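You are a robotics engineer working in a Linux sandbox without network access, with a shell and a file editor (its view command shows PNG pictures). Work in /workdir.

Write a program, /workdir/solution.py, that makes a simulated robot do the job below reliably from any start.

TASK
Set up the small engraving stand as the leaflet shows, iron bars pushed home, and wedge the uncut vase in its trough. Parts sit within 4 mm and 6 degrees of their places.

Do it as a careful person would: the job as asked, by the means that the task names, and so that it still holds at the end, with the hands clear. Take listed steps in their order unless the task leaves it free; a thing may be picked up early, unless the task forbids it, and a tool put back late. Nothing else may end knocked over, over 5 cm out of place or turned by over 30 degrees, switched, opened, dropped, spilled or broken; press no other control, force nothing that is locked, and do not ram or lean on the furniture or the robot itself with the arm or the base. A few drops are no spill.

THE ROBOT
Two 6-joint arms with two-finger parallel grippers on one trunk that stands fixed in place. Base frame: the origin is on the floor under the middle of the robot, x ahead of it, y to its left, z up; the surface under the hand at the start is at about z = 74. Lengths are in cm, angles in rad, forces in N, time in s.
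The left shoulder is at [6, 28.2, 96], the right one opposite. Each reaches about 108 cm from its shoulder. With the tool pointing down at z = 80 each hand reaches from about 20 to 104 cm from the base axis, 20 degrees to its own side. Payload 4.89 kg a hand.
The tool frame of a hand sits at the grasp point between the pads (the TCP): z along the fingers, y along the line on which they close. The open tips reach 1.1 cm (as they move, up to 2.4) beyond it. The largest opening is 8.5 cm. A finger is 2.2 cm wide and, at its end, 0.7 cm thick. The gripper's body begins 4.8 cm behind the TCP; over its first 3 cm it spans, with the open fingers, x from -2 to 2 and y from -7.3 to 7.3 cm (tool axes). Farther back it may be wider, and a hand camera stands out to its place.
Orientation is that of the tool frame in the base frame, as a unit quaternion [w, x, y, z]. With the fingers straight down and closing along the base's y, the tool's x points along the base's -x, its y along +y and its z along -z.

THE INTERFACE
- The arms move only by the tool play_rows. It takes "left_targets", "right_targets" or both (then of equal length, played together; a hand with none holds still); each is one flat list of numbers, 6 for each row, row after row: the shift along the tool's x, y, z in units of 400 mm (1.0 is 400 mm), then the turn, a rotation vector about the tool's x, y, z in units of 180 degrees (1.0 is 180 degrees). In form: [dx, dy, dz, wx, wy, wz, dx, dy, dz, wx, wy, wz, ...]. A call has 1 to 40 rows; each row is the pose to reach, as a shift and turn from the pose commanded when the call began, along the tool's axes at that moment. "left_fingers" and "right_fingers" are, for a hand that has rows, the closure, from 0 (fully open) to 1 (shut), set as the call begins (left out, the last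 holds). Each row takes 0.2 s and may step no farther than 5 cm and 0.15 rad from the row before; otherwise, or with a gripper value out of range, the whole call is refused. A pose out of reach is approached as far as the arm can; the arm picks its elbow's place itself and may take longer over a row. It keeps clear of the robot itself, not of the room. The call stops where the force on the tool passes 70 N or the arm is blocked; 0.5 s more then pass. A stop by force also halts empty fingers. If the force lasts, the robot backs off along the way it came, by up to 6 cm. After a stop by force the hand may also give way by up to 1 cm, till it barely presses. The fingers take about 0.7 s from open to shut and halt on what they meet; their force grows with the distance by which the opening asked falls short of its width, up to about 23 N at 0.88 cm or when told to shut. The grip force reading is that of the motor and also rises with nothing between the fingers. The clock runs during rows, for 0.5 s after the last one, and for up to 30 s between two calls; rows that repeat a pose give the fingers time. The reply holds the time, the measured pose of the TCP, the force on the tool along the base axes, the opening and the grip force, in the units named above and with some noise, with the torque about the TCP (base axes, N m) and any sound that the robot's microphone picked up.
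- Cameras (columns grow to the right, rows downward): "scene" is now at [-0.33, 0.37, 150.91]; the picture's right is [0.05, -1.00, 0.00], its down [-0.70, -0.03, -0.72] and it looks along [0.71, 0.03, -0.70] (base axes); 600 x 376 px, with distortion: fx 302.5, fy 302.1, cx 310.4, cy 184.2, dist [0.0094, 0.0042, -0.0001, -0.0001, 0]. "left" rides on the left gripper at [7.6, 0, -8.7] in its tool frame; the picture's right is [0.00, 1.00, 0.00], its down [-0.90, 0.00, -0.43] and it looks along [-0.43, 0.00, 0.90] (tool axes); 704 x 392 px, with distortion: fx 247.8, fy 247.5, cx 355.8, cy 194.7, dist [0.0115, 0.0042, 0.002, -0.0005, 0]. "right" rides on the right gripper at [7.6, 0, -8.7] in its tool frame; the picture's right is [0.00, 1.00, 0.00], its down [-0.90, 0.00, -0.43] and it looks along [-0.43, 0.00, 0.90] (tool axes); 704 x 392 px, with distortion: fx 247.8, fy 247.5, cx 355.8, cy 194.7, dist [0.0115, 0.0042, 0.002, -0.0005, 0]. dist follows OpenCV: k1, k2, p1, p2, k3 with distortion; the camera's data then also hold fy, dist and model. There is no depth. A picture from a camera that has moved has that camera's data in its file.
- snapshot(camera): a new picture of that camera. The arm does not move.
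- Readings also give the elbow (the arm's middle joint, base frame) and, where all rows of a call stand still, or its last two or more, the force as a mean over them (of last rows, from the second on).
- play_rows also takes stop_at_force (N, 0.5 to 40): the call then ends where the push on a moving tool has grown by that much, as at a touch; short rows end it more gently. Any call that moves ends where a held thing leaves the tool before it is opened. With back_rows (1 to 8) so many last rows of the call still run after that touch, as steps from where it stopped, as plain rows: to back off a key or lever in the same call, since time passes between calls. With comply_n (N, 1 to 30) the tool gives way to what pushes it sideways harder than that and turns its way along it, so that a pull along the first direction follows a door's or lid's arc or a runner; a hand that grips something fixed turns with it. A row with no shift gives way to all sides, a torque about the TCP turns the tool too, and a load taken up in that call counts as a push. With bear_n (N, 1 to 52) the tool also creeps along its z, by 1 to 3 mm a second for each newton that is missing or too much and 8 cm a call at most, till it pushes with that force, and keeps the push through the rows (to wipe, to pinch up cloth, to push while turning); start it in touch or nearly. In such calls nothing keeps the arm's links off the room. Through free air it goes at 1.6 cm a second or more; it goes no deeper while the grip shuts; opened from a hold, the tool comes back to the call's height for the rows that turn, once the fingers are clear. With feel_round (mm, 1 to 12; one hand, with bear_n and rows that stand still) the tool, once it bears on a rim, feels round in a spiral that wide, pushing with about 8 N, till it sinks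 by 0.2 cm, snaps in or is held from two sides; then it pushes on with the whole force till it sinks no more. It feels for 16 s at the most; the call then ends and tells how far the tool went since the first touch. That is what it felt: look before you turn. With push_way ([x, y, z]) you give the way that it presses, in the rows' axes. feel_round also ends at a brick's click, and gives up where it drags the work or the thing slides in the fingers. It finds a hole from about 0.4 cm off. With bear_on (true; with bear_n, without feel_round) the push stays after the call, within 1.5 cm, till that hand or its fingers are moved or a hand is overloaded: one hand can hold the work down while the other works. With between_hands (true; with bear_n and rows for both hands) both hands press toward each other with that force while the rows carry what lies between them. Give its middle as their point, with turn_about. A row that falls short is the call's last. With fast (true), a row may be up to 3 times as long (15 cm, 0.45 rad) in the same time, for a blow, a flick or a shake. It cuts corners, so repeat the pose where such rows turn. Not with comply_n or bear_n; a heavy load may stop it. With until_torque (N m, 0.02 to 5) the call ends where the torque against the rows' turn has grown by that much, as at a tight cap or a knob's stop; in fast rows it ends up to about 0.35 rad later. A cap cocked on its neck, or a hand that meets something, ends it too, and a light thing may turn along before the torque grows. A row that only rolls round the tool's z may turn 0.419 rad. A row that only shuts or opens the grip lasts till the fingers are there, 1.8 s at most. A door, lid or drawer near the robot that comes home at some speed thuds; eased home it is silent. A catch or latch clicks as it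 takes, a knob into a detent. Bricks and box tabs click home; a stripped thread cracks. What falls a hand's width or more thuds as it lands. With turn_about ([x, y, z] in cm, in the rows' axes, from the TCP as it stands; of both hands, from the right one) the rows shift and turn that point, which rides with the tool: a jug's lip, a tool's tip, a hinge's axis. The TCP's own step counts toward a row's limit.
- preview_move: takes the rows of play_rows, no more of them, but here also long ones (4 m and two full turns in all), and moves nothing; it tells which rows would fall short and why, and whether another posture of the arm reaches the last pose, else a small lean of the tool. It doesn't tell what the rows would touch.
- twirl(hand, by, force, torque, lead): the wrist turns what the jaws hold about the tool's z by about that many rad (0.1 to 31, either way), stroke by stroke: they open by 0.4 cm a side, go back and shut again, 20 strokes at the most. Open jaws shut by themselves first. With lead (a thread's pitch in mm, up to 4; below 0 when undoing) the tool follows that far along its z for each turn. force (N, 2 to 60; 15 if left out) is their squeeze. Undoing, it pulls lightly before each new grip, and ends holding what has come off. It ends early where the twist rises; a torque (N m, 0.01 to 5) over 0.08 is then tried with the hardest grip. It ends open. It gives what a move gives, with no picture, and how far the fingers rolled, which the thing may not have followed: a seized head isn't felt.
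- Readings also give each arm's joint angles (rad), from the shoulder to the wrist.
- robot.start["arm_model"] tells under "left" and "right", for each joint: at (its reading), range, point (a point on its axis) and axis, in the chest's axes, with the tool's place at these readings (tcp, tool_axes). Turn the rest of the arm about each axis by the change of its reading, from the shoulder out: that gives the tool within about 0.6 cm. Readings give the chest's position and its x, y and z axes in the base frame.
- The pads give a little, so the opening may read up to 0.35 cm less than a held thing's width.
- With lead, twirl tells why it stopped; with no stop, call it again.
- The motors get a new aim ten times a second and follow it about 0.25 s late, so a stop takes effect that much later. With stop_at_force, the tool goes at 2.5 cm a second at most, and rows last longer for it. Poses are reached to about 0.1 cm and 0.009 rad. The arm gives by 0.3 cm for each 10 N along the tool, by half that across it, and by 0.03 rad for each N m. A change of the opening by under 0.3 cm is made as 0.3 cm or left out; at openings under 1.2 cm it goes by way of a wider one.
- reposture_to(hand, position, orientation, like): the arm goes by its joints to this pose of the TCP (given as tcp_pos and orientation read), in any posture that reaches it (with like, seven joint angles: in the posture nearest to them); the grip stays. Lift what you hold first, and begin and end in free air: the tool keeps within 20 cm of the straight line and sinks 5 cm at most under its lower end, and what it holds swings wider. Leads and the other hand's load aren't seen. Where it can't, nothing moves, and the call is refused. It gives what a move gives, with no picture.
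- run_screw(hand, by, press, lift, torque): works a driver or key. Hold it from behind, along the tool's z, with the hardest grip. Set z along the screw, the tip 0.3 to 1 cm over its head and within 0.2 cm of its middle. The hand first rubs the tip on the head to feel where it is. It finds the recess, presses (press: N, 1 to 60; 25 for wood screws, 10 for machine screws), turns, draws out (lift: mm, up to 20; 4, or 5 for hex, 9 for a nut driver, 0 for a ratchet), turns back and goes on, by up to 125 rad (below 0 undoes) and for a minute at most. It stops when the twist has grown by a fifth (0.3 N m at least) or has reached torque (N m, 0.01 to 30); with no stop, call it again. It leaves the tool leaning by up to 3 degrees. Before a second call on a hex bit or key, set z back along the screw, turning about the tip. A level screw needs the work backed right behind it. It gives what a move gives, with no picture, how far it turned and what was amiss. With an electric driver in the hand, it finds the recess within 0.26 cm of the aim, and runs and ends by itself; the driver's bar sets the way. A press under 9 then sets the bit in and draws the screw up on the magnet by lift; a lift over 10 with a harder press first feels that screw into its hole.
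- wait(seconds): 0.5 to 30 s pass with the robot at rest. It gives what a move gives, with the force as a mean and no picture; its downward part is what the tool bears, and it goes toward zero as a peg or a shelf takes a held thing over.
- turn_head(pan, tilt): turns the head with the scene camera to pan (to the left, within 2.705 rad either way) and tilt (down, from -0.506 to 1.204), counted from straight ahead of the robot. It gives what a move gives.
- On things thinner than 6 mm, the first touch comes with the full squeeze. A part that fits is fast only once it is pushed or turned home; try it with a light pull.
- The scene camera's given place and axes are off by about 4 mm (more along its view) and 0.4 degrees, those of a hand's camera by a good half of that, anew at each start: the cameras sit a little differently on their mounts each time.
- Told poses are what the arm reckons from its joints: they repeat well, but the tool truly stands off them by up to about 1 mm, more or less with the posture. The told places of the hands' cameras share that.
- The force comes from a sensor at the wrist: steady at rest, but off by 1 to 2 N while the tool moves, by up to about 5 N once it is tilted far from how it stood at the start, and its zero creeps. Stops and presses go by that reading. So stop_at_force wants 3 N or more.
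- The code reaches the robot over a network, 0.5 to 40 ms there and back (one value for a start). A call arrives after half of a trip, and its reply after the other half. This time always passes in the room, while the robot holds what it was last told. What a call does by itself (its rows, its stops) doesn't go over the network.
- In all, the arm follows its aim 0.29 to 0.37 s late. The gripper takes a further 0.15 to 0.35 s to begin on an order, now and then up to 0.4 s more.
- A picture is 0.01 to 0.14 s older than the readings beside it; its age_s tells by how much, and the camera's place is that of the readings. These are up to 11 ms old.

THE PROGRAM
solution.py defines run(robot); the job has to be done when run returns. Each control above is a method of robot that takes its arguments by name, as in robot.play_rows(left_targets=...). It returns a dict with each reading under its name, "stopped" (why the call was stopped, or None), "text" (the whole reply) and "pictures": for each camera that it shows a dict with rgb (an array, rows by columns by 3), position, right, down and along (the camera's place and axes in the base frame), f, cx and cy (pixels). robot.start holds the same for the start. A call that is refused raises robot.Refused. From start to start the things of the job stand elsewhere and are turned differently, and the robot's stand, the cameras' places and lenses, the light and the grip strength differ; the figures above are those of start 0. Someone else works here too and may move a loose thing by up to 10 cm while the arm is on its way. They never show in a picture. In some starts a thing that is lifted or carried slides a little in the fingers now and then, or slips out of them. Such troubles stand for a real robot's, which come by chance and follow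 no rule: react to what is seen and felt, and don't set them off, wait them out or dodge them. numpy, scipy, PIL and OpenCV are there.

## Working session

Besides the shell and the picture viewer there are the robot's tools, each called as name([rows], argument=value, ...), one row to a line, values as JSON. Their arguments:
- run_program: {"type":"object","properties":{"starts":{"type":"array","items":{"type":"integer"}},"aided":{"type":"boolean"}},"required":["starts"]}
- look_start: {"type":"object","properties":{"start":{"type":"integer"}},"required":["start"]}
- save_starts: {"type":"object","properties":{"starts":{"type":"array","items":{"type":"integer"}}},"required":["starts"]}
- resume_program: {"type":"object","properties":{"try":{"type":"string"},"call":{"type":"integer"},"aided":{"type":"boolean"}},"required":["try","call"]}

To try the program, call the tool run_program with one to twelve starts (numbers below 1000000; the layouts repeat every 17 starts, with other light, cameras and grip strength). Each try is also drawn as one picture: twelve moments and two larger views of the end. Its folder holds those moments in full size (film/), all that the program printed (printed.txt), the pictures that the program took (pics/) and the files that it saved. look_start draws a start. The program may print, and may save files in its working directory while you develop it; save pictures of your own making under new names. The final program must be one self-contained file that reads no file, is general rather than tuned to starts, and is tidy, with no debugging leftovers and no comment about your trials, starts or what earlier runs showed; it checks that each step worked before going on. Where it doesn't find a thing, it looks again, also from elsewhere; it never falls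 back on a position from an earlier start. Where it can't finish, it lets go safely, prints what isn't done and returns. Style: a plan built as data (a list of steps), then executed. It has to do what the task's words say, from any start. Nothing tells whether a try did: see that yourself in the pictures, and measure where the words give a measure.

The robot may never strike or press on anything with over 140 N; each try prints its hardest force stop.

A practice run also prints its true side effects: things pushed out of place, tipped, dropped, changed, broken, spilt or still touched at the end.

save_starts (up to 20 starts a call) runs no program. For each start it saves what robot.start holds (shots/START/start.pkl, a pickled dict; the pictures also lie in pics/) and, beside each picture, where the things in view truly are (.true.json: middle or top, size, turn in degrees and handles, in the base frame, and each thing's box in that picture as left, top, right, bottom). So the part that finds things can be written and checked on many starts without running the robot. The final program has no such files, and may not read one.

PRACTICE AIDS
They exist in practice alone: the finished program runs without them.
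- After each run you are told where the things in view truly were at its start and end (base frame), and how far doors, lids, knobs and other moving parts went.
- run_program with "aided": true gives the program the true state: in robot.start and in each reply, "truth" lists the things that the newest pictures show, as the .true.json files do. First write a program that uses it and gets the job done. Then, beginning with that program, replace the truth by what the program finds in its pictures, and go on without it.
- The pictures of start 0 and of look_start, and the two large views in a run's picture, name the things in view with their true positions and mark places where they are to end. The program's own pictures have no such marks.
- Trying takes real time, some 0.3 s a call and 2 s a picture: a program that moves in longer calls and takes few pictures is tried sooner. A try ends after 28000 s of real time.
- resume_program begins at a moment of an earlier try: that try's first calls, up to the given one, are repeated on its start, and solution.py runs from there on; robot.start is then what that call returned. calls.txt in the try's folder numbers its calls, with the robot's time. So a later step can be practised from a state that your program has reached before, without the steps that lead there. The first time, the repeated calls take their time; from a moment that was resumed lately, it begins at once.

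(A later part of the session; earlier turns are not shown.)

```bash
cd /workdir && cat src/e_finding.py src/f_planning.py
```

```text
# ---------------------------------------------------------------- finding things

STANDING = ("base", "leaflet")
ANY_TURNS = make_pose(Rotation.random(500, random_state=0).as_matrix())
OCCLUDING = [MATERIAL[name] for name in ("walnut", "pine", "red")]


def upright(direction):
    """The smallest turn that points a direction straight down."""
    axis = np.cross(direction, -Z)
    return make_pose(spin(unit(axis) if axis @ axis > 1e-9 else X, np.arccos(np.clip(-direction[2], -1, 1))))


def gap_between(shape, a, b):
    """The largest distance between matching points of a shape in two poses, whichever twin suits best."""
    if isinstance(shape, Lathed):
        return np.linalg.norm(place(a, shape.ends) - place(b, shape.ends), axis=-1).max(-1)
    corners = shape.solid.corners.reshape(-1, 3)
    return np.min([np.linalg.norm(place(a, corners) - place(b @ twin, corners), axis=-1).max(-1)
                   for twin in shape.twins], 0)


class Votes:
    """For each cell of a region, how well all views agree that it holds a given material that is not yet explained."""

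    def __init__(self, materials, views, backdrops, low, high, cell):
        self.low, self.cell = np.array(low, float), cell
        self.size = np.ceil(np.subtract(high, low) / cell).astype(int) + 1
        self.materials = sorted(set(materials))
        sums = np.zeros((*self.size[::-1], len(self.materials)), np.float32)
        counts = np.zeros(self.size[::-1], np.float32)
        for view, (depth, material) in zip(views, backdrops):
            explained = np.where(depth < 999, view.suits(material), 0)[..., None]
            own = view.evidence[..., [MATERIAL[name] for name in self.materials]] / np.float32(255)
            in_front = view.evidence[..., OCCLUDING].max(2, keepdims=True) / np.float32(255)
            votes = np.log(0.04 + np.maximum(own * (1 - 0.6 * explained), 0.4 * in_front * (1 - explained)))
            image = np.dstack([votes, np.where(view.clear, np.minimum(depth, 200), 0)]).astype(np.float32)
            to_pixels = view.lens @ inverse(view.pose)[:3]
            for level in range(self.size[2]):
                plane = np.c_[to_pixels[:, :2] * cell, to_pixels @ np.r_[self.low + level * cell * Z, 1]]
                flat = cv2.warpPerspective(image, plane, tuple(self.size[:2].tolist()),
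                                           flags=cv2.WARP_INVERSE_MAP | cv2.INTER_NEAREST)
                distance = plane[2, 0] * np.arange(self.size[0]) + plane[2, 1] * np.arange(self.size[1])[:, None] + plane[2, 2]
                seen = (distance > 3) & (distance < flat[..., -1] + 0.3)
                sums[level] += flat[..., :-1] * seen[..., None]
                counts[level] += seen
        self.cells = np.moveaxis(np.exp((sums - 0.6) / (counts[..., None] + 0.3)), -1, 0).copy()
        self.cells[:, 0] = self.cells[:, :, [0, -1]] = self.cells[..., [0, -1]] = 0
        self.any = self.cells.max(0)

    def rate(self, shape, poses):
        """How well the shape fills the voted cells, and leaves those around it, in each of some poses."""
        def read(cells, points):
            where = (place(poses, points) - self.low) / self.cell
            return ndimage.map_coordinates(cells, np.moveaxis(where, -1, 0)[::-1], order=1)
        inside, materials, outside = shape.template
        filled = [read(cells, inside[materials == name]).mean(-1) * np.mean(materials == name) ** 0.5
                  for name, cells in zip(self.materials, self.cells) if name in materials]
        weight = sum(np.mean(materials == name) ** 0.5 for name in self.materials)
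        sunk = np.maximum(TABLE - 0.1 - place(poses, shape.solid.corners.reshape(-1, 3))[..., 2].min(-1), 0)
        return sum(filled) / weight - 0.5 * read(self.any, outside).mean(-1) - 0.3 * sunk

    def poses(self, shape, turns, count=40):
        """The best places for the shape in each of some orientations, with their ratings."""
        inside, materials, outside = shape.template
        anchor = inside[np.linalg.norm(inside - inside.mean(0), axis=1).argmin()]
        strides = np.array([1, self.size[0], self.size[0] * self.size[1]])
        starts = np.flatnonzero(self.any > 0.35)
        starts = starts[::1 + len(starts) // 20000]
        layers = np.array([self.materials.index(name) for name in materials]) * self.any.size
        found = []
        for rotation in turns:
            steps = np.round(place(rotation, np.r_[inside, outside] - anchor) / self.cell).astype(int) @ strides
            cells = starts[np.argsort(-self.any.take(starts + steps[:10, None], mode="clip").sum(0))[:400]]
            filled = cells + steps[:len(inside), None]
            filled = self.cells.take(filled + layers[:, None], mode="clip") * (filled > 0) * (filled < self.any.size)
            rating = filled.mean(0) - 0.5 * self.any.take(cells + steps[len(inside):, None], mode="clip").mean(0)
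            best = cells[np.argsort(-rating)[:count]]
            where = np.c_[np.unravel_index(best, self.any.shape)[::-1]] * self.cell + self.low
            found.append(moved(rotation, where - rotation[:3, :3] @ anchor))
        poses = np.concatenate(found)
        return poses, np.concatenate([self.rate(shape, poses[i:i + 2000]) for i in range(0, len(poses), 2000)])


def resting_turns(shape, yaws=None):
    step = min(12.0, 40 / shape.radius)
    yaws = np.arange(0, 360, step) if yaws is None else np.arange(*yaws, step)
    turns = []
    for rest in shape.rests:
        for rotation in turn(Z, yaws) @ upright(rest):
            if not turns or gap_between(shape, np.array(turns), rotation).min() > 0.25:
                turns.append(rotation)
    return np.array(turns)


def lowest(body):
    return body.corners[..., 2].min()


def settle(body, bodies):
    """Lays a body exactly on the table if it all but rests there or has nothing to lean on, and tells whether it did."""
    if isinstance(body.shape, Lathed):
        down = -body.pose[2, :2]
        body.pose = body.pose @ make_pose(spin(Z, np.arctan2(down[0], -down[1])))
        return False
    downs = place(body.pose @ body.shape.twins, body.shape.rests).reshape(-1, 3) - body.position
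    down = downs[downs[:, 2].argmin()]
    alone = solid_of([b for b in bodies if b is not body]).distance(place(body.pose, body.shape.points)).min() > 0.4
    resting = down[2] < -np.cos(np.radians(4)) and lowest(body) < TABLE + 0.25
    if not (alone or resting or body.kind in STANDING):
        return False
    body.pose = make_pose(upright(down)[:3, :3] @ body.pose[:3, :3], body.position)
    body.pose = moved(body.pose, (TABLE - lowest(body)) * Z)
    return True


def refine(body, views, bodies, loose=1.0):
    """Fits a roughly placed body to the views."""
    tilt = loose * min(6.0, 25 / body.shape.radius)
    if body.kind not in STANDING:
        snap(body, freedom(0.3 * loose, 0.3 * loose, tilt, tilt), views, bodies)
        adjust({body: freedom(0.5, 0.5, 5, 5)}, views, bodies, (1.5, 1.0))
    if settle(body, bodies):
        snap(body, freedom(0.3 * loose, 0, 0, tilt), views, bodies)
        adjust({body: freedom(0.5, 0, 0, 5)}, views, bodies, (1.5, 1.0))


def unflip(body, views, bodies):
    """Turns a body over if its finer marks show that it lies the other way."""
    def marks(rival):
        share, count = agreement(rival, views, others)
        return (share - 0.2 - 0.002 * rival.pose[2, :3] @ rival.shape.rests[0]) * count
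    others = [b for b in bodies if b is not body]
    rivals = [body] + [Body(body.kind, body.pose @ flip) for flip in body.shape.flips]
    if len(rivals) > 1: VLOG('flip', body.kind, [round(marks(r), 1) for r in rivals], body.pose[2, 2])  #D
    body.pose = max(rivals, key=marks).pose


def coverage(body, views, backdrops):
    """How well the body's pixels suit it, the area in cm2 by which it explains more than the backdrop, and its area."""
    support = gain = area = 0.0
    for view, (known_depth, known_material) in zip(views, backdrops):
        depth, material = view.render([body])
        front = (depth < known_depth) & view.clear
        new, old = view.suits(material, front), view.suits(known_material, front)
        patch = (depth[front] / view.lens[0, 0]) ** 2
        support, area = support + new @ patch, area + patch.sum()
        gain += np.log((new + 0.1) / (old + 0.1)) @ patch / np.log(11)
    return support / max(area, 1e-6), gain, area


def convincing(support, edges):
    return support > 0.5 and edges > 0.2 and support + edges > 0.85


def search(kind, count, views, known, low, high, cell=0.4, turns=None):
    """Finds up to count more bodies of a kind between two corners of space."""
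    shape, found = SHAPES[kind], []
    backdrops = [view.render(known) for view in views]
    votes = Votes(shape.materials, views, backdrops, low, high, cell)
    poses, ratings = votes.poses(shape, resting_turns(shape) if turns is None else turns)
    poses = poses[np.argsort(-ratings)]
    for _ in range(count + 3):
        taken = solid_of(known + found)
        poses = poses[(taken.distance(place(poses, shape.template[0][:30]), 0.1) < 0).mean(1) < 0.15] if len(poses) else poses
        if len(found) == count or not len(poses):
            break
        near = np.linalg.norm(poses[:, :3, 3] - poses[0, :3, 3], axis=1) < 0.5 * shape.radius
        rivals, poses, trials = poses[near], poses[~near], []
        while len(rivals) and len(trials) < 6:
            body = Body(kind, rivals[0])
            rivals = rivals[gap_between(shape, rivals, body.pose) > 1.0 + 0.15 * shape.radius]
            basis = freedom(cell, cell, 50 / shape.radius, 30 / shape.radius)
            step, rating = climb(lambda steps: votes.rate(shape, nudged(body.pose, steps @ basis))
                                 - 0.004 * (steps ** 2).sum(1), 6, 4, 100)
            body.pose = nudged(body.pose, basis @ step)
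            if all(gap_between(shape, body.pose, other.pose) > 0.7 for *_, other in trials):
                refine(body, views, known + found, cell / 0.4)
                support, gain, area = coverage(body, views, backdrops)
                edges, _ = agreement(body, views, known + found)
                trials.append((gain, area, support, edges, rating, body))
            else:
                trials.append(trials[-1])
        area = max(1e-6, max(t[1] for t in trials))
        gain, _, support, edges, rating, body = max(trials, key=lambda t: t[0] / area + t[3])
        VLOG(kind, [np.round([t[0] / area, *t[2:5]], 2).tolist() for t in dict.fromkeys(trials)], body.position)  #D
        if gain > 0 and convincing(support, edges):
            unflip(body, views, known + found)
            found.append(body)
            backdrops = [view.render(known + found) for view in views]
    return found


# ---------------------------------------------------------------- planning

# The table, the wall, the partition and the show vases, as they stand about the fixed base board.
FURNITURE = np.array([block((-22, 50), (-65, 160), (-10, -0.25)), block((-150, 60), (-90, -68), (-40, 150)),
                      block((47, 70), 160, (-40, 150)), block((32, 48), (47, 110), (0, 42))])
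LEAFLET_FOLD = block((-9.6, 9.7), 21, (0, 26.5), top_x=(-0.2, 0.5))
CLUTTER = block((30, 130), 100, (TABLE, TABLE + 12))
BACK_OFF = 7.0

# For each kind of part: the axis that the fingers close along, the width there, the middles of the grips, and a penalty.
GRIPS = {
    "leg": [(axis, 2.8, [(0, 0, 2.4), (0, 0, 1.0), (0, 0, -0.5)], 0) for axis in (X, Y)],
    "bearer": [(X, 3.2, [(0, 0, -1.3)], 0), (X, 3.2, [(0, 4.5, 0.5), (0, -4.5, 0.5)], 2),
               (Z, 5.4, [(0, 4.7, 0), (0, -4.7, 0)], 2)],
    "plank": [(Y, 5.6, [(0, 0, 0.7)], 0), (Y, 5.6, [(2.5, 0, 0.7), (-2.5, 0, 0.7)], 1.5), (Z, 4.2, [(0, 0, 0)], 1)],
    "bar": [(spin(Z, roll) @ X, 1.0, [(0, 0, -2.3)], abs(roll)) for roll in (0, 0.2, -0.2, 0.4, -0.4)]
           + [(X, 1.0, [(0, 0, -5.8), (0, 0, 0.5), (0, 0, 3.5)], 2)],
    "cleat": [(X, 2.4, [(0, 0, 1.0), (0, 0, 2.1)], 0), (Y, 4.8, [(0, 0, 1.0), (0, 0, 2.1)], 0.3)],
    "wedge": [(Y, 2.8, [(-0.2, 0, 1.0), (-0.1, 0, 2.2), (0, 0, 3.0), (0, 0, 3.7)], 0),
              (unit(X - Z / 14), 2.7, [(-0.15, 0, 2.2), (-0.05, 0, 3.6)], 3)],
    "vase": [(spin(Z, roll) @ X, 5.6, [(0, 0, 1.0)], abs(roll)) for roll in (0, 0.35, -0.35)],
}


@cache
def grips_of(kind):
    """The tool's poses in a part's frame that grip it, with their widths and with costs for a poor hold."""
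    shape, tools, widths, costs = SHAPES[kind], [], [], []
    for axis, width, middles, penalty in GRIPS[kind]:
        side = unit(np.cross(axis, Z if abs(axis[2]) < 0.5 else X))
        frames = np.concatenate([make_pose(np.c_[side, sign * axis, np.cross(side, sign * axis)]) @ turn(Y, np.arange(0, 360, 10))
                                 for sign in (1, -1)])
        poses = np.concatenate([moved(frames, middle) @ shift(z=depth - tip_reach(width))
                                for middle in middles for depth in (-0.4, 0.45, 1.0, 1.8)])
        pads = grid(np.linspace(-0.9, 0.9, 4), [-width / 2, width / 2], tip_reach(width) - np.arange(0.1, 3.7, 0.25))
        touching = shape.solid.distance(place(poses, pads.swapaxes(0, 1).reshape(-1, 3))) < 0.1
        area = touching.reshape(len(poses), 2, -1).sum(2).min(1) * 0.55 * 0.25
        points = gripper_points(width + 1)
        free = np.minimum(shape.solid.distance(place(poses, points)).min(1) - 0.35,
                          (shape.solid.distance(place(poses, HAND_BALLS[:, :3]), 6) - HAND_BALLS[:, 3]).min(1) - 0.8)
        good = (free > 0) & (area > 0.9)
        tools, widths = tools + [poses[good]], widths + [np.full(good.sum(), width)]
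        costs.append(penalty + 5 / area[good])
    return tuple(map(np.concatenate, (tools, widths, costs)))


def tightness(clearance):
    return np.where(clearance > 0.25, 0.6 / (np.abs(clearance) + 0.1), np.inf)


class Space:
    """What a hand has to keep clear of: some blocks, and the other arm as balls."""

    def __init__(self, hand, blocks, other_arm):
        self.hand, self.solid, self.other_arm = hand, Solid(blocks), other_arm

    def cluttered(self):
        """This space without the layer above the table in which a loose thing may stand."""
        return Space(self.hand, np.r_[self.solid.corners, [CLUTTER]], self.other_arm)

    def clearance(self, tools, gaps, load=None):
        """How far the arm, the hand and the points of its load stay from it all, in each of some tool poses."""
        joints, result = self.hand.joints(tools), np.full(len(tools), -9.0)
        gaps = np.broadcast_to(np.round(gaps, 1), len(tools))
        for gap in np.unique(gaps):
            rows = np.flatnonzero((gaps == gap) & ~np.isnan(joints[:, 0]))
            links, wrist = self.hand.balls(joints[rows]), place_balls(tools[rows], HAND_BALLS)
            balls, fingers = np.concatenate([links[:, 3:], wrist], 1), place_balls(tools[rows], FINGER_BALLS)
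            points = gripper_points(gap) if load is None else np.r_[gripper_points(gap), load]
            result[rows] = np.min([(self.solid.distance(balls[..., :3], 11) - balls[..., 3]).min(1) - 0.5,
                                   self.solid.distance(place(tools[rows], points)).min(1),
                                   ball_gap(np.concatenate([balls, fingers], 1), self.other_arm),
                                   10 * (ball_gap(np.concatenate([wrist[:, 3:], fingers], 1), links[:, :13]) + 1.5)], 0)
        return result

    def awkwardness(self, tools):
        """A cost for tool poses that lean, or that bring joints near their limits."""
        joints = self.hand.joints(tools)
        margins = np.minimum(joints - self.hand.limits[:, 0], self.hand.limits[:, 1] - joints)
        lean = np.arccos(np.clip(-tools[:, 2, 2], -1, 1))
        across = np.maximum(-np.sign(self.hand.shoulder[1]) * tools[:, 1, 3], 0)
        cost = 2 * np.exp(-margins / 0.15).sum(1) + 1.5 * lean ** 2 + 0.02 * across
        return np.where(np.isnan(cost) | (lean > 1.65), np.inf, cost)

    def sweep(self, tools, stages, allowed):
        """The least clearance over stages, each a function from tool poses and their indices to poses and openings."""
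        result = np.where(allowed, 3.0, -9.0)
        for stage in stages:
            rows = np.flatnonzero(result > 0.25)
            result[rows] = np.minimum(result[rows], self.clearance(*stage(tools[rows], rows)))
        return result

    def taking(self, tools, widths):
        """The cost of gripping something in each of some tool poses, and the opening to come with."""
        cost, choices = self.awkwardness(tools), []
        closed = self.sweep(tools, [lambda poses, rows: (poses, widths[rows])], cost < np.inf)
        for spare in (1.0, 0.5):
            gaps = np.minimum(widths + 2 * spare, 8.5)
            stages = [lambda poses, rows, back=back: (poses @ shift(z=-back), gaps[rows]) for back in (0, 2, 4.5, BACK_OFF)]
            choices.append(tightness(np.minimum(closed, self.sweep(tools, stages, closed > 0.25))) + 0.5 / spare)
        return cost + np.min(choices, 0), np.minimum(widths + np.where(np.argmin(choices, 0), 1, 2), 8.5)

    def putting(self, tools, widths, lead):
        """The cost of bringing something along the offsets in lead to each of some tool poses, and of letting go."""
        cost = self.awkwardness(tools)
        stages = [lambda poses, rows, back=back: (poses @ shift(z=-back), widths[rows] + 1) for back in (0, 3, BACK_OFF)]
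        stages += [lambda poses, rows, offset=offset: (moved(poses, offset), widths[rows]) for offset in lead]
        return cost + tightness(self.sweep(tools, stages, cost < np.inf) - 0.1)

    def ways_up(self, pose, gap, load=None):
        """Rows that rise from a pose without nearing anything, each to a height from which the hand may travel."""
        inward, ways, free = unit((self.hand.shoulder - pose[:3, 3]) * (1, 1, 0)), [], self.cluttered()
        for penalty, direction in ((0, Z), (6, Z + 0.6 * inward), (8, Z - pose[:3, 2]), (12, inward)):
            rows = moved(pose, np.arange(0, 42, 2.0)[:, None] * unit(direction))
            clearance = self.clearance(rows, gap, load)
            safe = np.minimum.accumulate(clearance[1:]) > min(0.6, clearance[0] - 0.15)
            tops = np.flatnonzero(np.r_[True, safe] & (free.clearance(rows, gap, load) > 2))
            ways += [(2 * top + penalty, rows[:top + 1]) for top in tops[::2]]
        return ways

    def route(self, start, end, gap, load=None, step=4.0):
        """Rows up from one pose, across and down to another, as low as is safe; None if there are none."""
        free, ups, downs = self.cluttered(), self.ways_up(start, gap, load), self.ways_up(end, gap, load)
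        pairs = sorted(itertools.product(ups, downs), key=lambda pair: pair[0][0] + pair[1][0])
        pairs = [pairs[i] for i in np.unique(np.geomspace(1, len(pairs), 40).astype(int)) - 1] if pairs else []
        middle = moved(self.hand.rest, (14, -0.4 * self.hand.rest[1, 3], 0))
        for vias in ([], [middle]):
            for (_, up), (_, down) in pairs:
                corners = [up[-1], *vias, down[-1]]
                across = np.concatenate([self.hand.line(a, b, step) for a, b in zip(corners, corners[1:])])
                if free.clearance(across, gap, load).min() > 1.9:
                    return np.concatenate([up[1:], up[-1:], across, down[-1:], down[::-1]])
        return None

    def first_clear(self, tools, costs):
        """Those of some tool poses that stand well clear of everything, cheapest first."""
        order, free = np.argsort(costs)[:np.isfinite(costs).sum()], self.cluttered()
        for i in range(0, len(order), 150):
            rows = order[i:i + 150]
            for row in rows[free.clearance(tools[rows], self.hand.gap) > 2.5]:
                yield costs[row], tools[row]

    def vantages(self, points, screens, worth):
        """Tool poses from which the hand's camera sees some points past screens; worth rates the directions."""
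        middle = points.mean(0)
        reach = max(21, 8 + 1.4 * np.linalg.norm(points - middle, axis=1).max())
        frames = (turn(Z, np.arange(0, 360, 20))[:, None] @ turn(Y, [115, 130, 145, 165])).reshape(-1, 4, 4)
        frames = np.concatenate([moved(frames, middle) @ shift(z=-distance) for distance in (reach, reach + 7)])
        seen = np.array([~screens.hides(points + 0.3 * unit(eye - points), eye) for eye in frames[:, :3, 3]])
        merit = worth(frames[:, :3, 2]) * reach / np.linalg.norm(frames[:, :3, 3] - middle, axis=1)
        aims = (turn(Z, np.arange(0, 360, 45))[:, None] @ turn(Y, [0, 25, -25]) @ turn(X, -15)).reshape(-1, 4, 4)
        cameras = frames[:, None] @ aims
        local = place(inverse(cameras), points)
        framed = (np.abs(local[..., 0]) < 1.15 * local[..., 2]) & (np.abs(local[..., 1] / local[..., 2] + 0.28) < 0.42)
        merit = ((framed & seen[:, None]).mean(2) * merit[:, None]).ravel()
        tools = cameras.reshape(-1, 4, 4) @ inverse(self.hand.camera_place)
        return self.first_clear(tools, np.where(merit > 0.1, 0.3 * self.awkwardness(tools) - 6 * merit, np.inf))


@dataclass
class Move:
    """A way to take a part, seen as one of its twins, to a goal."""
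    cost: float = np.inf
    hand: Hand = None
    part: Body = None
    twin: np.ndarray = None
    grip: np.ndarray = None
    width: float = None
    opening: float = None
    goal: np.ndarray = None


def cheapest(moves):
    return min(moves, key=lambda move: move.cost, default=Move())


def goal_costs(space, kind, goal, lead):
    """The cost of each grip on a kind of part for putting it at a goal."""
    grips, widths, costs = grips_of(kind)
    return costs + space.putting(goal @ grips, widths, lead)


def best_move(space, part, goal, lead, costs, batch=250):
    """The cheapest move of a part to a goal, given what each grip costs there."""
    grips, widths, _ = grips_of(part.kind)
    twin, grip = grid(range(len(part.shape.twins)), np.flatnonzero(costs < np.inf)).reshape(-1, 2).T.astype(int)
    tools = part.pose @ part.shape.twins[twin] @ grips[grip]
    guess = costs[grip] + space.awkwardness(tools)
    order, best = np.argsort(guess)[:np.isfinite(guess).sum()], Move()
    for rows in np.split(order, range(batch, len(order), batch)):
        if not len(rows) or guess[rows[0]] + 0.7 > best.cost:
            break
        taking, openings = space.taking(tools[rows], widths[grip[rows]])
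        totals = taking + costs[grip[rows]]
        for i in np.argsort(totals)[:min(8, np.sum(totals < best.cost))]:
            tool, chosen = tools[rows[i]], grip[rows[i]]
            load = place(inverse(grips[chosen]), part.shape.points)
            if (space.ways_up(tool, widths[chosen], load) and space.ways_up(tool @ shift(z=-BACK_OFF), openings[i])
                    and space.ways_up(moved(goal, lead[0]) @ grips[chosen], widths[chosen], load)):
                best = Move(totals[i], space.hand, part, part.shape.twins[twin[rows[i]]], grips[chosen], widths[chosen],
                            openings[i], goal)
                break
    return best
```

```bash
cd /workdir && cat src/g_rig.py dev/hooks.py dev/build.py dev/lg.sh dev/lib.py
```

```text
# ---------------------------------------------------------------- driving the robot

BALL = 1.08 * unit(np.array([corner for corner in itertools.product((-1, 0, 1), repeat=3) if any(corner)], float))


class Dropped(Trouble):
    """A part has left the fingers."""


class Rig:
    """The robot with its two hands and three cameras, and the things known to be around it."""

    def __init__(self, robot):
        self.robot, self.head = robot, Camera("scene")
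        self.hands = [Hand(name, robot.start) for name in ("left", "right")]
        self.base, self.bodies = None, []

    def other(self, hand):
        return self.hands[hand is self.hands[0]]

    def space(self, hand, without=(), extra=()):
        """What the hand has to keep clear of, leaving out its load and some other bodies."""
        bodies = [body for body in self.bodies if body is not hand.load and body not in without] + list(extra)
        blocks = [place(self.base.pose, FURNITURE) if self.base else CLUTTER[None] - 12 * Z] + [body.corners for body in bodies]
        blocks += [place(body.pose, LEAFLET_FOLD[None]) for body in bodies if body.kind == "leaflet"]
        other = self.other(hand)
        return Space(hand, np.concatenate(blocks), np.r_[other.bulk(), place_balls(other.pose, FINGER_BALLS)])

    def play(self, hand, poses, gap=None, **options):
        """Takes the hand through some poses, and tells whether it was stopped on the way."""
        if gap is not None:
            options[f"{hand.name}_fingers"] = float(np.clip(1 - gap / 8.5, 0, 1))
        for i in range(0, len(poses), 40):
            rows = inverse(hand.pose) @ np.array(poses[i:i + 40])
            rows = np.c_[rows[:, :3, 3] / 40, Rotation.from_matrix(rows[:, :3, :3]).as_rotvec() / np.pi]
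            try:
                reply = self.robot.play_rows(**{f"{hand.name}_targets": rows.ravel().tolist()}, **options)
            except self.robot.Refused as refusal:
                raise Trouble(f"a move was refused: {refusal}") from refusal
            for each in self.hands:
                each.read(reply)
            self.reply = reply  #D
            if reply["stopped"] and "as much as was asked" not in reply["stopped"]: LOG("stopped", hand.name, reply["stopped"], hand.pose[:3, 3], hand.force)  #D
            if hand.load and hand.gap < hand.width - 0.7:
                kind = hand.load.kind
                self.bodies.remove(hand.load)
                hand.load = None
                raise Dropped(f"the {kind} slipped out of the fingers")
            if reply["stopped"]:
                return True
        return False

    def fingers(self, hand, gap):
        self.play(hand, [hand.pose] * 4, gap)

    def arrive(self, hand, rows, **options):
        """Takes the hand through some rows and makes sure that it got to the last."""
        stopped = self.play(hand, [*rows, rows[-1]], **options)
        distance, angle = apart(hand.pose, rows[-1])
        if stopped or distance > 1.5 or angle > 5:
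            raise Trouble(f"the {hand.name} hand did not get where it was sent")

    def glide(self, hand, pose, step=1.0, **options):
        self.arrive(hand, hand.line(hand.pose, pose, step), **options)

    def feel(self, hand, poses, force, step=0.2):
        """Goes slowly through some poses until something is felt, and tells whether it was."""
        rows = np.concatenate([hand.line(a, b, step) for a, b in zip([hand.pose, *poses], poses)])
        return self.play(hand, rows, stop_at_force=force)

    def route(self, hand, pose, gap=None):
        load = place(inverse(hand.grip), hand.load.shape.points) if hand.load else None
        return self.space(hand).route(hand.pose, pose, hand.gap if gap is None else gap, load, 3.0 if hand.load else 4.0)

    def travel(self, hand, pose, gap=None):
        """Takes the hand to a pose by a clear way, and sets its opening as it starts."""
        rows = self.route(hand, pose, gap)
        if rows is None:
            raise Trouble(f"there is no clear way for the {hand.name} hand")
        self.arrive(hand, rows, gap=gap)

    def visit(self, hand, choices):
        """Takes the hand to the first of some poses that it has a way to, and tells whether there was one."""
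        for _, pose in itertools.islice(choices, 0, 40, 4):
            rows = self.route(hand, pose)
            if rows is not None:
                self.arrive(hand, rows)
                return True
        return False

    def park(self, hand):
        if apart(hand.pose, hand.rest)[0] > 3:
            self.travel(hand, hand.rest, 8.5)

    def look(self, camera):
        picture = self.robot.snapshot(camera=camera.name)
        self.truth = picture.get("truth")  #D
        hulls = [corners for hand in self.hands for corners in hand.gripper()]
        hulls += [ball[:3] + ball[3] * BALL for hand in self.hands if hand.camera is not camera for ball in hand.bulk()]
        return View(camera, picture["pictures"][camera.name], hulls)
import pickle as _pk, time as _time, os as _os
np.set_printoptions(suppress=True, precision=2, linewidth=200)
_S={'rig':None,'n':0,'t0':_time.time(),'truth':[], 'log':None}
_SHORT={'stand leg':'leg','cross bearer':'bearer','trough plank':'plank','iron bar':'bar','cleat':'cleat','uncut vase':'vase','wedge':'wedge'}
def LOG(*a):
    if _S['log'] is None: _S['log']=open('log.txt','w')
    r=getattr(_S['rig'],'reply',None) or {}
    print('[%d %.0f|%.0f]'%(_S['n'],r.get('time',0),_time.process_time()),*a,file=_S['log'],flush=True)
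def VLOG(*a): LOG('      v',*a)
def HOOK(rig):
    _S['rig']=rig; look=rig.look
    def l(c):
        v=look(c); _S['n']+=1
        for t in rig.truth or []:
            k=_SHORT.get(t['name']); c=np.array(t['centre'],float)
            if k: _S['truth']=[u for u in _S['truth'] if u[0]!=k or (u[2]>_S['n']-16 and np.linalg.norm(u[1]-c)>1e-6)]+[(k,c,_S['n'])]
        return v
    rig.look=l
def ERR(b):
    c=[t for t in _S['truth'] if t[0]==b.kind]
    if not c: return ''
    t=min(c,key=lambda t:np.linalg.norm(t[1]-b.position)+0.05*(_S['n']-t[2]))
    return 'err'+str(np.round(b.position-t[1],2))
def DESCRIBE(m):
    t=m.part.pose@m.twin@m.grip; g=m.goal@m.grip; a=lambda t:round(float(np.degrees(np.arccos(-t[2,2].clip(-1,1)))))
    return '%s cost %.1f from %s tilt %d -> %d w %.1f open %.1f at %s'%(m.hand.name,m.cost,m.part.position.round(1),a(t),a(g),m.width,m.opening,(m.grip@shift(z=tip_reach(m.width)))[:3,3].round(1))
def DUMP(tag,rig,views):
    D=dict(tag=tag,bodies=[(b.kind,b.pose,b.state) for b in rig.bodies],truth=rig.truth,hands=[(h.name,h.pose,h.gap,h.grip,h.load and rig.bodies.index(h.load)) for h in rig.hands],
      views=[dict(name=v.camera.name,mount=v.camera.mount,white=v.camera.white,told=v.told,lens=v.lens,png=cv2.imencode('.png',v.rgb)[1],framed=np.packbits(v.framed),hulls=[h.astype(np.float32) for h in v.robot_hulls]) for v in views])
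    _pk.dump(D,open('d%03d_%s.pkl'%(_S['n'],tag),'wb'))
import sys,glob,re
s=''.join(open(f).read() for f in sorted(glob.glob('/workdir/src/[a-y]_*.py')))
if 'final' in sys.argv: s=''.join(l for l in s.splitlines(True) if not l.rstrip().endswith('#D'))
else:
    s+='\n'+open('/workdir/dev/hooks.py').read()
    for f in sys.argv[1:]: s+='\n'+open(f).read()
open('/workdir/solution.py','w').write(s); compile(s,'solution.py','exec'); print(len(s.splitlines()),'lines')
#!/bin/bash
# compact log
grep -v '       v ' /workdir/runs/$1/log.txt | sed 's/np.float64//g; s/  */ /g; s/\[ /[/g; s/ \]/]/g; s/-0\. /0 /g; s/0\. /0 /g; s/-0\.\]/0]/g' | cut -c1-${2:-200}
import sys,glob,time;sys.path.insert(0,'/workdir/dev')
for _f in sorted(glob.glob('/workdir/src/[a-y]_*.py')): exec(compile(open(_f).read(),_f,'exec'))
from data import load,RUNS
from rect import tile
np.set_printoptions(suppress=True,precision=2,linewidth=200)
def tp(r,h):
    q=r[h+'_orientation']; return make_pose(Rotation.from_quat([*q[1:],q[0]]).as_matrix(),r[h+'_tcp_pos'])
BALL=unit(np.array([p for p in itertools.product((-1,0,1),repeat=3) if any(p)],float))*1.08
def mkview(c,p,r,A):
    hulls=[]
    for h in('left','right'):
        T=tp(r,h); hulls+=list(place(T,np.array(finger_blocks(r[h+'_finger_gap'])+PALM)))
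        if h!=c:
            B=np.r_[np.c_[place(T,HAND_BALLS[:,:3]),HAND_BALLS[:,3]],A[h].balls(np.delete(r[h+'_joint angles'],2))]
            hulls+=[b[:3]+b[3]*BALL for b in B]
    return View(A['cams'][c],p,hulls)
def views(l):
    P,T,C=load(l); A={h:Arm(h,P[0][3]) for h in('left','right')}
    A['cams']={c:Camera(c) for c in('left','right','scene')}
    V=[mkview(c,p,r,A) for c,p,t,r in P]; balance(V)
    return V,T,C
def draw(v,bodies,K=2,gamma=.7,box=None):
    im=cv2.resize((255*(v.rgb[:,:,::-1]/255.)**gamma).astype(np.uint8),None,fx=K,fy=K,interpolation=cv2.INTER_CUBIC)
    m=cv2.resize(v.clear.astype(np.uint8),None,fx=K,fy=K,interpolation=0)==0; im[m]=im[m]//2+np.uint8([60,0,0])
    for k,T in bodies:
        p,t,a,c=SHAPES[k].outline(place(inverse(T),v.eye[None])[0]); u,d=v.project(place(T,p))
        for x,cc in zip(((u+.5)*K-.5).clip(-9,9999),c): cv2.circle(im,np.round(x).astype(int).tolist(),1 if K>2 else 0,(0,255,255) if cc else (255,255,0),-1)
    return im
def truthbodies(T,C):
    B=[(k,shift(*C)) for k in('base','leg rack','small rack','tray','cradle')]
    for t in T:
        k=t['kind']
        if k in('leg','bearer','plank','cleat') and t['tilt']==0: 
            dy={'bearer':90 if 0 else 0}.get(k,0); B.append((k,shift(*t['centre'])@turn(Z,t['yaw']+dy)))
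        if k=='vase': B.append((k,shift(*t['centre'])@turn(Y,90)))
        if k=='leaflet': B.append((k,shift(*t['centre'][:2],74)@turn(Z,t['yaw']+90)))
        if k=='wedge': B.append((k,shift(*t['centre'])@turn(Z,t['yaw']+180)@turn(Y,-90)))
        if k=='bar': B.append((k,shift(*t['centre'])@turn(Z,t['yaw'])@turn(X,-90)))
    return B
```

```bash
cd /workdir && bash dev/lg.sh 014_start6 170 | grep -v "shown" | tail -n +1 | head -150; cat runs/014_start6/printed.txt | head -30
```

```text
[16 72|29] survey 15 base [71.48 -5.04 73.96] [('plank', 'err[0.03 -0.09 0.03]'), ('vase', 'err[0.02 -0.1 0.02]'), ('wedge', 'err[-0.06 -0.07 0.01]'), ('bearer', 'err[-0.
[16 72|33] rear left leg left cost 3.6 from [76.6 8.6 77.9] tilt 37 -> 40 w 2.8 open 4.8 at [0.6 0 -1.3]
[17 107|33] hover leg moved 0.13
[17 116|33] gripped gap 2.79 of 2.80 [0 -0.02 -0.04] [-0.5 1.8 0.1] False
[17 129|33] watch True [9.49 -16.55 8.65]
[19 129|33] sight 1 [-0.03 -0.05 0.01] [-0.1 -0.6 0.] []
[19 135|33] insert rear left leg (0, 0) left 0.10 [1.4 -1.6 0.7]
[21 139|33] in place rear left leg [-0.04 0.02 0.03] [-0.1 0 0]
[21 150|37] rear right leg right cost 1.6 from [84.9 -11.8 79.6] tilt 0 -> 0 w 2.8 open 4.8 at [0 0 -1.]
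[22 160|37] hover leg moved 0.09
[22 168|37] gripped gap 2.79 of 2.80 [-0.01 -0.02 0.02] [0 0 0.2] False
[22 177|37] watch True [-19.41 16.38 11.72]
[24 177|37] sight 1 [-0.12 -0.09 0.03] [-0.4 0.4 0] []
[24 183|38] insert rear right leg (0, 0) left 0.04 [-0.2 -0.2 1.1]
[26 188|38] in place rear right leg [0.04 0.01 0.03] [-0.5 0.2 0.6]
[26 197|41] front left leg left cost 1.5 from [89.1 31.1 79.6] tilt 0 -> 0 w 2.8 open 4.8 at [0 0 -1.]
[27 206|41] hover leg moved 0.23
[27 214|41] gripped gap 2.79 of 2.80 [0.02 0 0.01] [0.1 -0.4 0.] False
[27 225|41] watch True [-23.8 8.75 11.69]
[29 225|41] sight 1 [-0.01 0.03 -0.08] [-0.2 1.3 0.2] []
[29 231|41] insert front left leg (0, 0) left -0.04 [-0.2 0.1 6.2]
[31 236|41] in place front left leg [0 0.04 0.03] [0 0.6 -0.5]
[31 245|44] front right leg left cost 2.1 from [95. 23.9 79.6] tilt 10 -> 10 w 2.8 open 4.8 at [-0.1 0 -0.1]
[32 253|44] hover leg moved 0.10
[32 261|44] gripped gap 2.79 of 2.80 [-0.02 0.04 0.03] [1.1 -0.3 -0.2] False
[32 263|44] stopped left stopped in row 7 (left hand): the held thing left the tool; the commanded pose is now the measured one [94.46 24.04 93.9] [0.7 -0.6 -0.5]
[47 337|45] in place front left leg [-0.01 0.04 0.04] [0 0.1 -1.7]
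[47 337|46] in place rear right leg [0.03 0.03 0.04] [0 0 2.]
[47 337|47] in place rear left leg [-0.07 0.05 0.05] [-0.2 0.2 -1.1]
[47 337|53] survey 15 base [71.47 -5.04 73.95] [('plank', 'err[0.03 -0.12 0.]'), ('vase', 'err[0.04 -0.11 -0.05]'), ('wedge', 'err[-0.06 -0.07 0.]'), ('bearer', 'err[-0.0
[47 337|56] front right leg left cost 4.8 from [101. 23.6 75.4] tilt 40 -> 50 w 2.8 open 4.8 at [0.3 0 0.7]
[48 354|56] hover leg moved 0.23
[48 362|56] gripped gap 2.79 of 2.80 [-0.05 0.01 0.] [1.8 -0.6 0.] False
[48 379|56] watch True [9.49 -16.57 8.68]
[50 379|57] sight 1 [0.06 -0.09 -0.06] [-0.2 0.1 -0.1] []
[50 385|57] insert front right leg (0, 0) left 0.14 [2.3 -1.8 0.2]
[52 389|57] in place front right leg [-0.01 0 0.] [-0.2 -0.2 0.3]
[52 403|59] left bearer left cost 2.7 from [54.1 4.3 76.7] tilt 0 -> 0 w 3.2 open 5.2 at [0 0 -2.3]
[53 411|59] hover bearer moved 0.06
[53 419|59] gripped gap 3.19 of 3.20 [-0.06 -0.01 -0.05] [0.5 -0.4 -0.4] False
[53 429|60] watch True [-4.51 -25.04 11.3]
[55 429|60] sight 1 [-0.12 0.02 0.07] [-0.3 -0.2 0.3] ['err[-0.05 0.01 -0.05]', 'err[-0.03 -0.01 -0.05]']
[55 435|60] insert left bearer (0, 0) left 0.11 [0.1 0 -0.1]
[57 440|60] in place left bearer [0 0.08 -0.01] [-1.1 -0.9 -1.8]
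[57 449|62] right bearer right cost 2.7 from [55.1 -11.1 76.7] tilt 0 -> 0 w 3.2 open 5.2 at [0 0 -2.3]
[58 456|62] hover bearer moved 0.18
[58 464|62] gripped gap 3.19 of 3.20 [0 0.03 0.07] [-0.9 -0.5 5.1] False
[58 474|62] watch True [-4.36 25.2 11.41]
[60 474|63] sight 1 [-0.09 -0.04 0.06] [-0.4 0 -0.7] ['err[0.02 -0.05 -0.06]', 'err[0.02 -0.07 -0.05]']
[60 480|63] insert right bearer (0, 0) left 0.11 [0.3 -0.4 0.5]
[62 484|63] in place right bearer [0.04 0.06 0.06] [-0.6 0.1 0.4]
[62 494|64] plank right cost 1.9 from [82.7 -34.6 76.1] tilt 0 -> 0 w 5.6 open 7.6 at [0 0 -1.1]
[63 501|64] hover plank moved 0.23
[63 509|65] gripped gap 5.61 of 5.60 [-0.05 0 -0.01] [0.1 0.2 0.9] False
[63 520|65] watch True [-27.01 -0.03 12.67]
[65 520|65] sight 1 [-0.03 -0.22 -0.05] [0.1 -0.6 0] ['err[-0.04 0.06 -0.05]', 'err[0.03 -0.05 -0.03]']
[65 526|65] insert plank (0, 0) left 0.04 [-0.1 -1.1 5.2]
[67 531|65] in place plank [0.03 0.03 0.08] [-0.1 -0.6 0.1]
[67 540|67] left bar left cost 5.3 from [62.1 16.1 74.6] tilt 1 -> 0 w 1.0 open 3.0 at [0 -0.5 -2.3]
[68 547|67] hover bar moved 0.14
[68 555|67] gripped gap 0.96 of 1.00 [-0.04 -0.04 -0.02] [-0.1 -0.9 -1.] False
[68 563|67] watch True [-2.86 -15.94 13.52]
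[70 563|67] sight 1 [-0.03 0.02 0] [-0.4 0.1 0.5] ['err[-0.03 0.05 -0.05]']
[70 577|67] insert left bar (0, 0) left -0.04 [0.1 -0.2 -2.]
[72 581|67] in place left bar [-3.53 -0.01 -0.03] [0 -0.1 0.]
[72 596|67] push left bar False pushed 4.16 of 3.53 [-1.5 -0.9 -0.2]
[72 602|68] right bar left cost 5.7 from [83.4 16.4 74.5] tilt 1 -> 0 w 1.0 open 3.0 at [0 -0.5 -2.3]
[73 610|69] hover bar moved 0.08
[73 618|69] gripped gap 0.96 of 1.00 [0.02 0.01 -0.01] [0.9 -0.6 -1.] False
[73 629|69] watch True [3.22 -18.81 8.94]
[75 629|69] sight 1 [0.04 -0.02 0.12] [-0.2 0 -0.2] ['err[-0.02 -0.03 -0.05]']
[75 642|69] insert right bar (0, 0) left 0.02 [-0.2 -0.4 -1.1]
[77 647|69] in place right bar [-3.71 0 -0.03] [-0.3 -0.2 0.3]
[77 663|69] push right bar False pushed 4.33 of 3.71 [-1.7 -1.8 0.3]
[77 670|70] cleat right cost 2.0 from [55.9 -29.4 77.3] tilt 0 -> 0 w 2.4 open 4.4 at [0 0 0.3]
[78 676|70] hover cleat moved 0.12
[78 684|70] gripped gap 2.39 of 2.40 [-0.08 -0.02 -0.04] [0.1 -0.8 0.9] False
[78 694|70] watch True [-3.43 18.69 9.35]
[80 694|71] sight 1 [-0.1 -0.09 -0.04] [0.1 0 -0.2] ['err[0.01 0.02 -0.04]']
[80 700|71] insert cleat (0, 0) left 0.00 [-0.6 -0.8 7.7]
[82 705|71] in place cleat [0 0.04 0.01] [-0.6 -0.3 0.3]
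[82 715|71] vase right cost 2.9 from [67.5 -44.6 77.8] tilt 1 -> 0 w 5.6 open 7.6 at [0 -1. 1.]
[83 720|72] hover vase moved 0.04
[83 728|72] gripped gap 5.80 of 5.60 [0.05 0 0.01] [0.2 -0.6 1.1] False
[83 733|72] stopped right stopped in row 22 (right hand): the held thing left the tool; the commanded pose is now the measured one [71.33 -7.92 103.33] [-0.3 -1.3 0.4]
[98 800|73] in place cleat [0 0.11 0.1] [-0.7 0.3 -0.2]
[98 800|74] in place right bar [0.08 0.12 0.04] [0.1 0.4 -0.6]
[98 800|74] in place left bar [-0.36 0.11 0.06] [0 0.2 -0.4]
[98 800|93] survey 15 base [71.48 -5.03 73.94] [('wedge', 'err[-0.03 -0.08 0.]'), ('vase', 'err[0.03 -0.02 0]')]
[98 830|94] push left bar False pushed 1.03 of 0.36 [-2.6 -0.5 0.4]
[113 903|96] in place cleat [0.04 0.05 0.06] [-1. 0 -0.6]
[113 903|96] in place left bar [0.3 0.09 0.07] [-0.1 0.2 -0.1]
[113 903|105] survey 15 base [71.48 -5.03 73.94] [('wedge', 'err[-0.05 -0.06 0.]'), ('vase', 'err[0.01 -0.05 0.01]'), ('bar', 'err[32. 6.7 -7.58]')]
[128 986|112] in place cleat [0.03 0.08 0.09] [0.5 -0.5 -0.2]
[128 986|113] in place left bar [0.27 0.06 0.07] [0.1 -0.1 -0.2]
[128 986|116] survey 15 base [71.48 -5.04 73.94] [('wedge', 'err[-0.03 -0.09 0.]'), ('vase', 'err[0.04 -0.1 0.01]'), ('bar', 'err[-20.36 11.58 11.]')]
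[128 986|117] right bar left cost 6.3 from [49.1 15.2 99.8] tilt 21 -> 20 w 1.0 open 3.0 at [0 -1.7 -5.2]
[129 996|117] hover bar moved 0.92
[144 1063|119] in place cleat [0.03 0.1 0.1] [-0.8 0.2 -0.4]
[144 1063|120] in place left bar [0.32 0.09 0.05] [-0.2 0.3 -0.4]
[144 1063|128] survey 15 base [71.49 -5.03 73.94] [('wedge', 'err[-0.06 -0.09 0.]'), ('vase', 'err[-0.03 -0.05 0.]')]
Trouble: the leg slipped out of the fingers
Trouble: the vase slipped out of the fingers
Trouble: no bar is to be seen
Trouble: no grip on the bar suits
Trouble: the bar is not where it was
Not done: ['left bar', 'right bar', 'vase', 'wedge']
```

```bash
cd /workdir && ls runs/014_start6 | head -80; ls runs/014_start6/film; head -c 1500 runs/014_start6/calls.txt
```

```text
calls.txt
d016_survey.pkl
d017_hover.pkl
d019_sight.pkl
d021_seated.pkl
d022_hover.pkl
d024_sight.pkl
d026_seated.pkl
d027_hover.pkl
d029_sight.pkl
d031_seated.pkl
d032_hover.pkl
d047_survey.pkl
d048_hover.pkl
d050_sight.pkl
d052_seated.pkl
d053_hover.pkl
d055_sight.pkl
d057_seated.pkl
d058_hover.pkl
d060_sight.pkl
d062_seated.pkl
d063_hover.pkl
d065_sight.pkl
d067_seated.pkl
d068_hover.pkl
d070_sight.pkl
d072_seated.pkl
d073_hover.pkl
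d075_sight.pkl
d077_seated.pkl
d078_hover.pkl
d080_sight.pkl
d082_seated.pkl
d083_hover.pkl
d098_survey.pkl
d113_survey.pkl
d128_survey.pkl
d129_hover.pkl
d144_survey.pkl
film
film.png
log.txt
pics
printed.txt
solution.py
00_0s.png
01_18s.png
02_63s.png
03_123s.png
04_160s.png
05_240s.png
06_302s.png
07_449s.png
08_559s.png
09_700s.png
10_977s.png
11_1063s.png
1 3.4 s play_rows
2 6.1 s play_rows
3 6.1 s snapshot
4 9.4 s play_rows
5 9.4 s snapshot
6 12.2 s play_rows
7 12.2 s snapshot
8 15.0 s play_rows
9 15.0 s snapshot
10 17.9 s play_rows
11 17.9 s snapshot
12 21.9 s play_rows
13 21.9 s snapshot
14 29.1 s play_rows
15 29.1 s snapshot
16 31.8 s play_rows
17 31.9 s snapshot
18 37.4 s play_rows
19 40.5 s play_rows
20 40.5 s snapshot
21 43.3 s play_rows
22 43.3 s snapshot
23 46.1 s play_rows
24 46.1 s snapshot
25 49.0 s play_rows
26 49.1 s snapshot
27 51.8 s play_rows
28 51.8 s snapshot
29 56.0 s play_rows
30 56.0 s snapshot
31 63.1 s play_rows
32 63.2 s snapshot
33 65.9 s play_rows
34 65.9 s snapshot
35 71.5 s play_rows
36 107.4 s play_rows
37 107.4 s snapshot
38 108.8 s play_rows
39 112.5 s play_rows
40 113.6 s play_rows
41 115.7 s play_rows
42 122.9 s play_rows
43 128.9 s play_rows
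44 128.9 s snapshot
45 128.9 s snapshot
46 130.2 s play_rows
47 135.0 s play_rows
48 136.9 s play_rows
49 139.2 s play_rows
50 139.3 s snapshot
51 139.3 s snapshot
52 144.4 s play_rows
53 150.3 s play_rows
54 159.6 s play_rows
55 159.7 s snapshot
56 161.1 s play_rows
57 164.8 s play_rows
58 165.9 s play_rows
59 168.0 s play_rows
60 172.9 s play_rows
61 177.3 s play_rows
62 177.3 s snapshot
63 177.4 s snapshot
64 178.6 s play_rows
65 183.3 s play_rows
66 185.2 s play_rows
67 187.5 s play_rows
68 187.6 s snapshot
69 187.6 s snapshot
70 192.1 s play_rows
71 197.0 s play_rows
72 205.7 s play_rows
73 205.8 s snapshot
74 206.9 s play_rows
75 210.4 s play_rows
7
```

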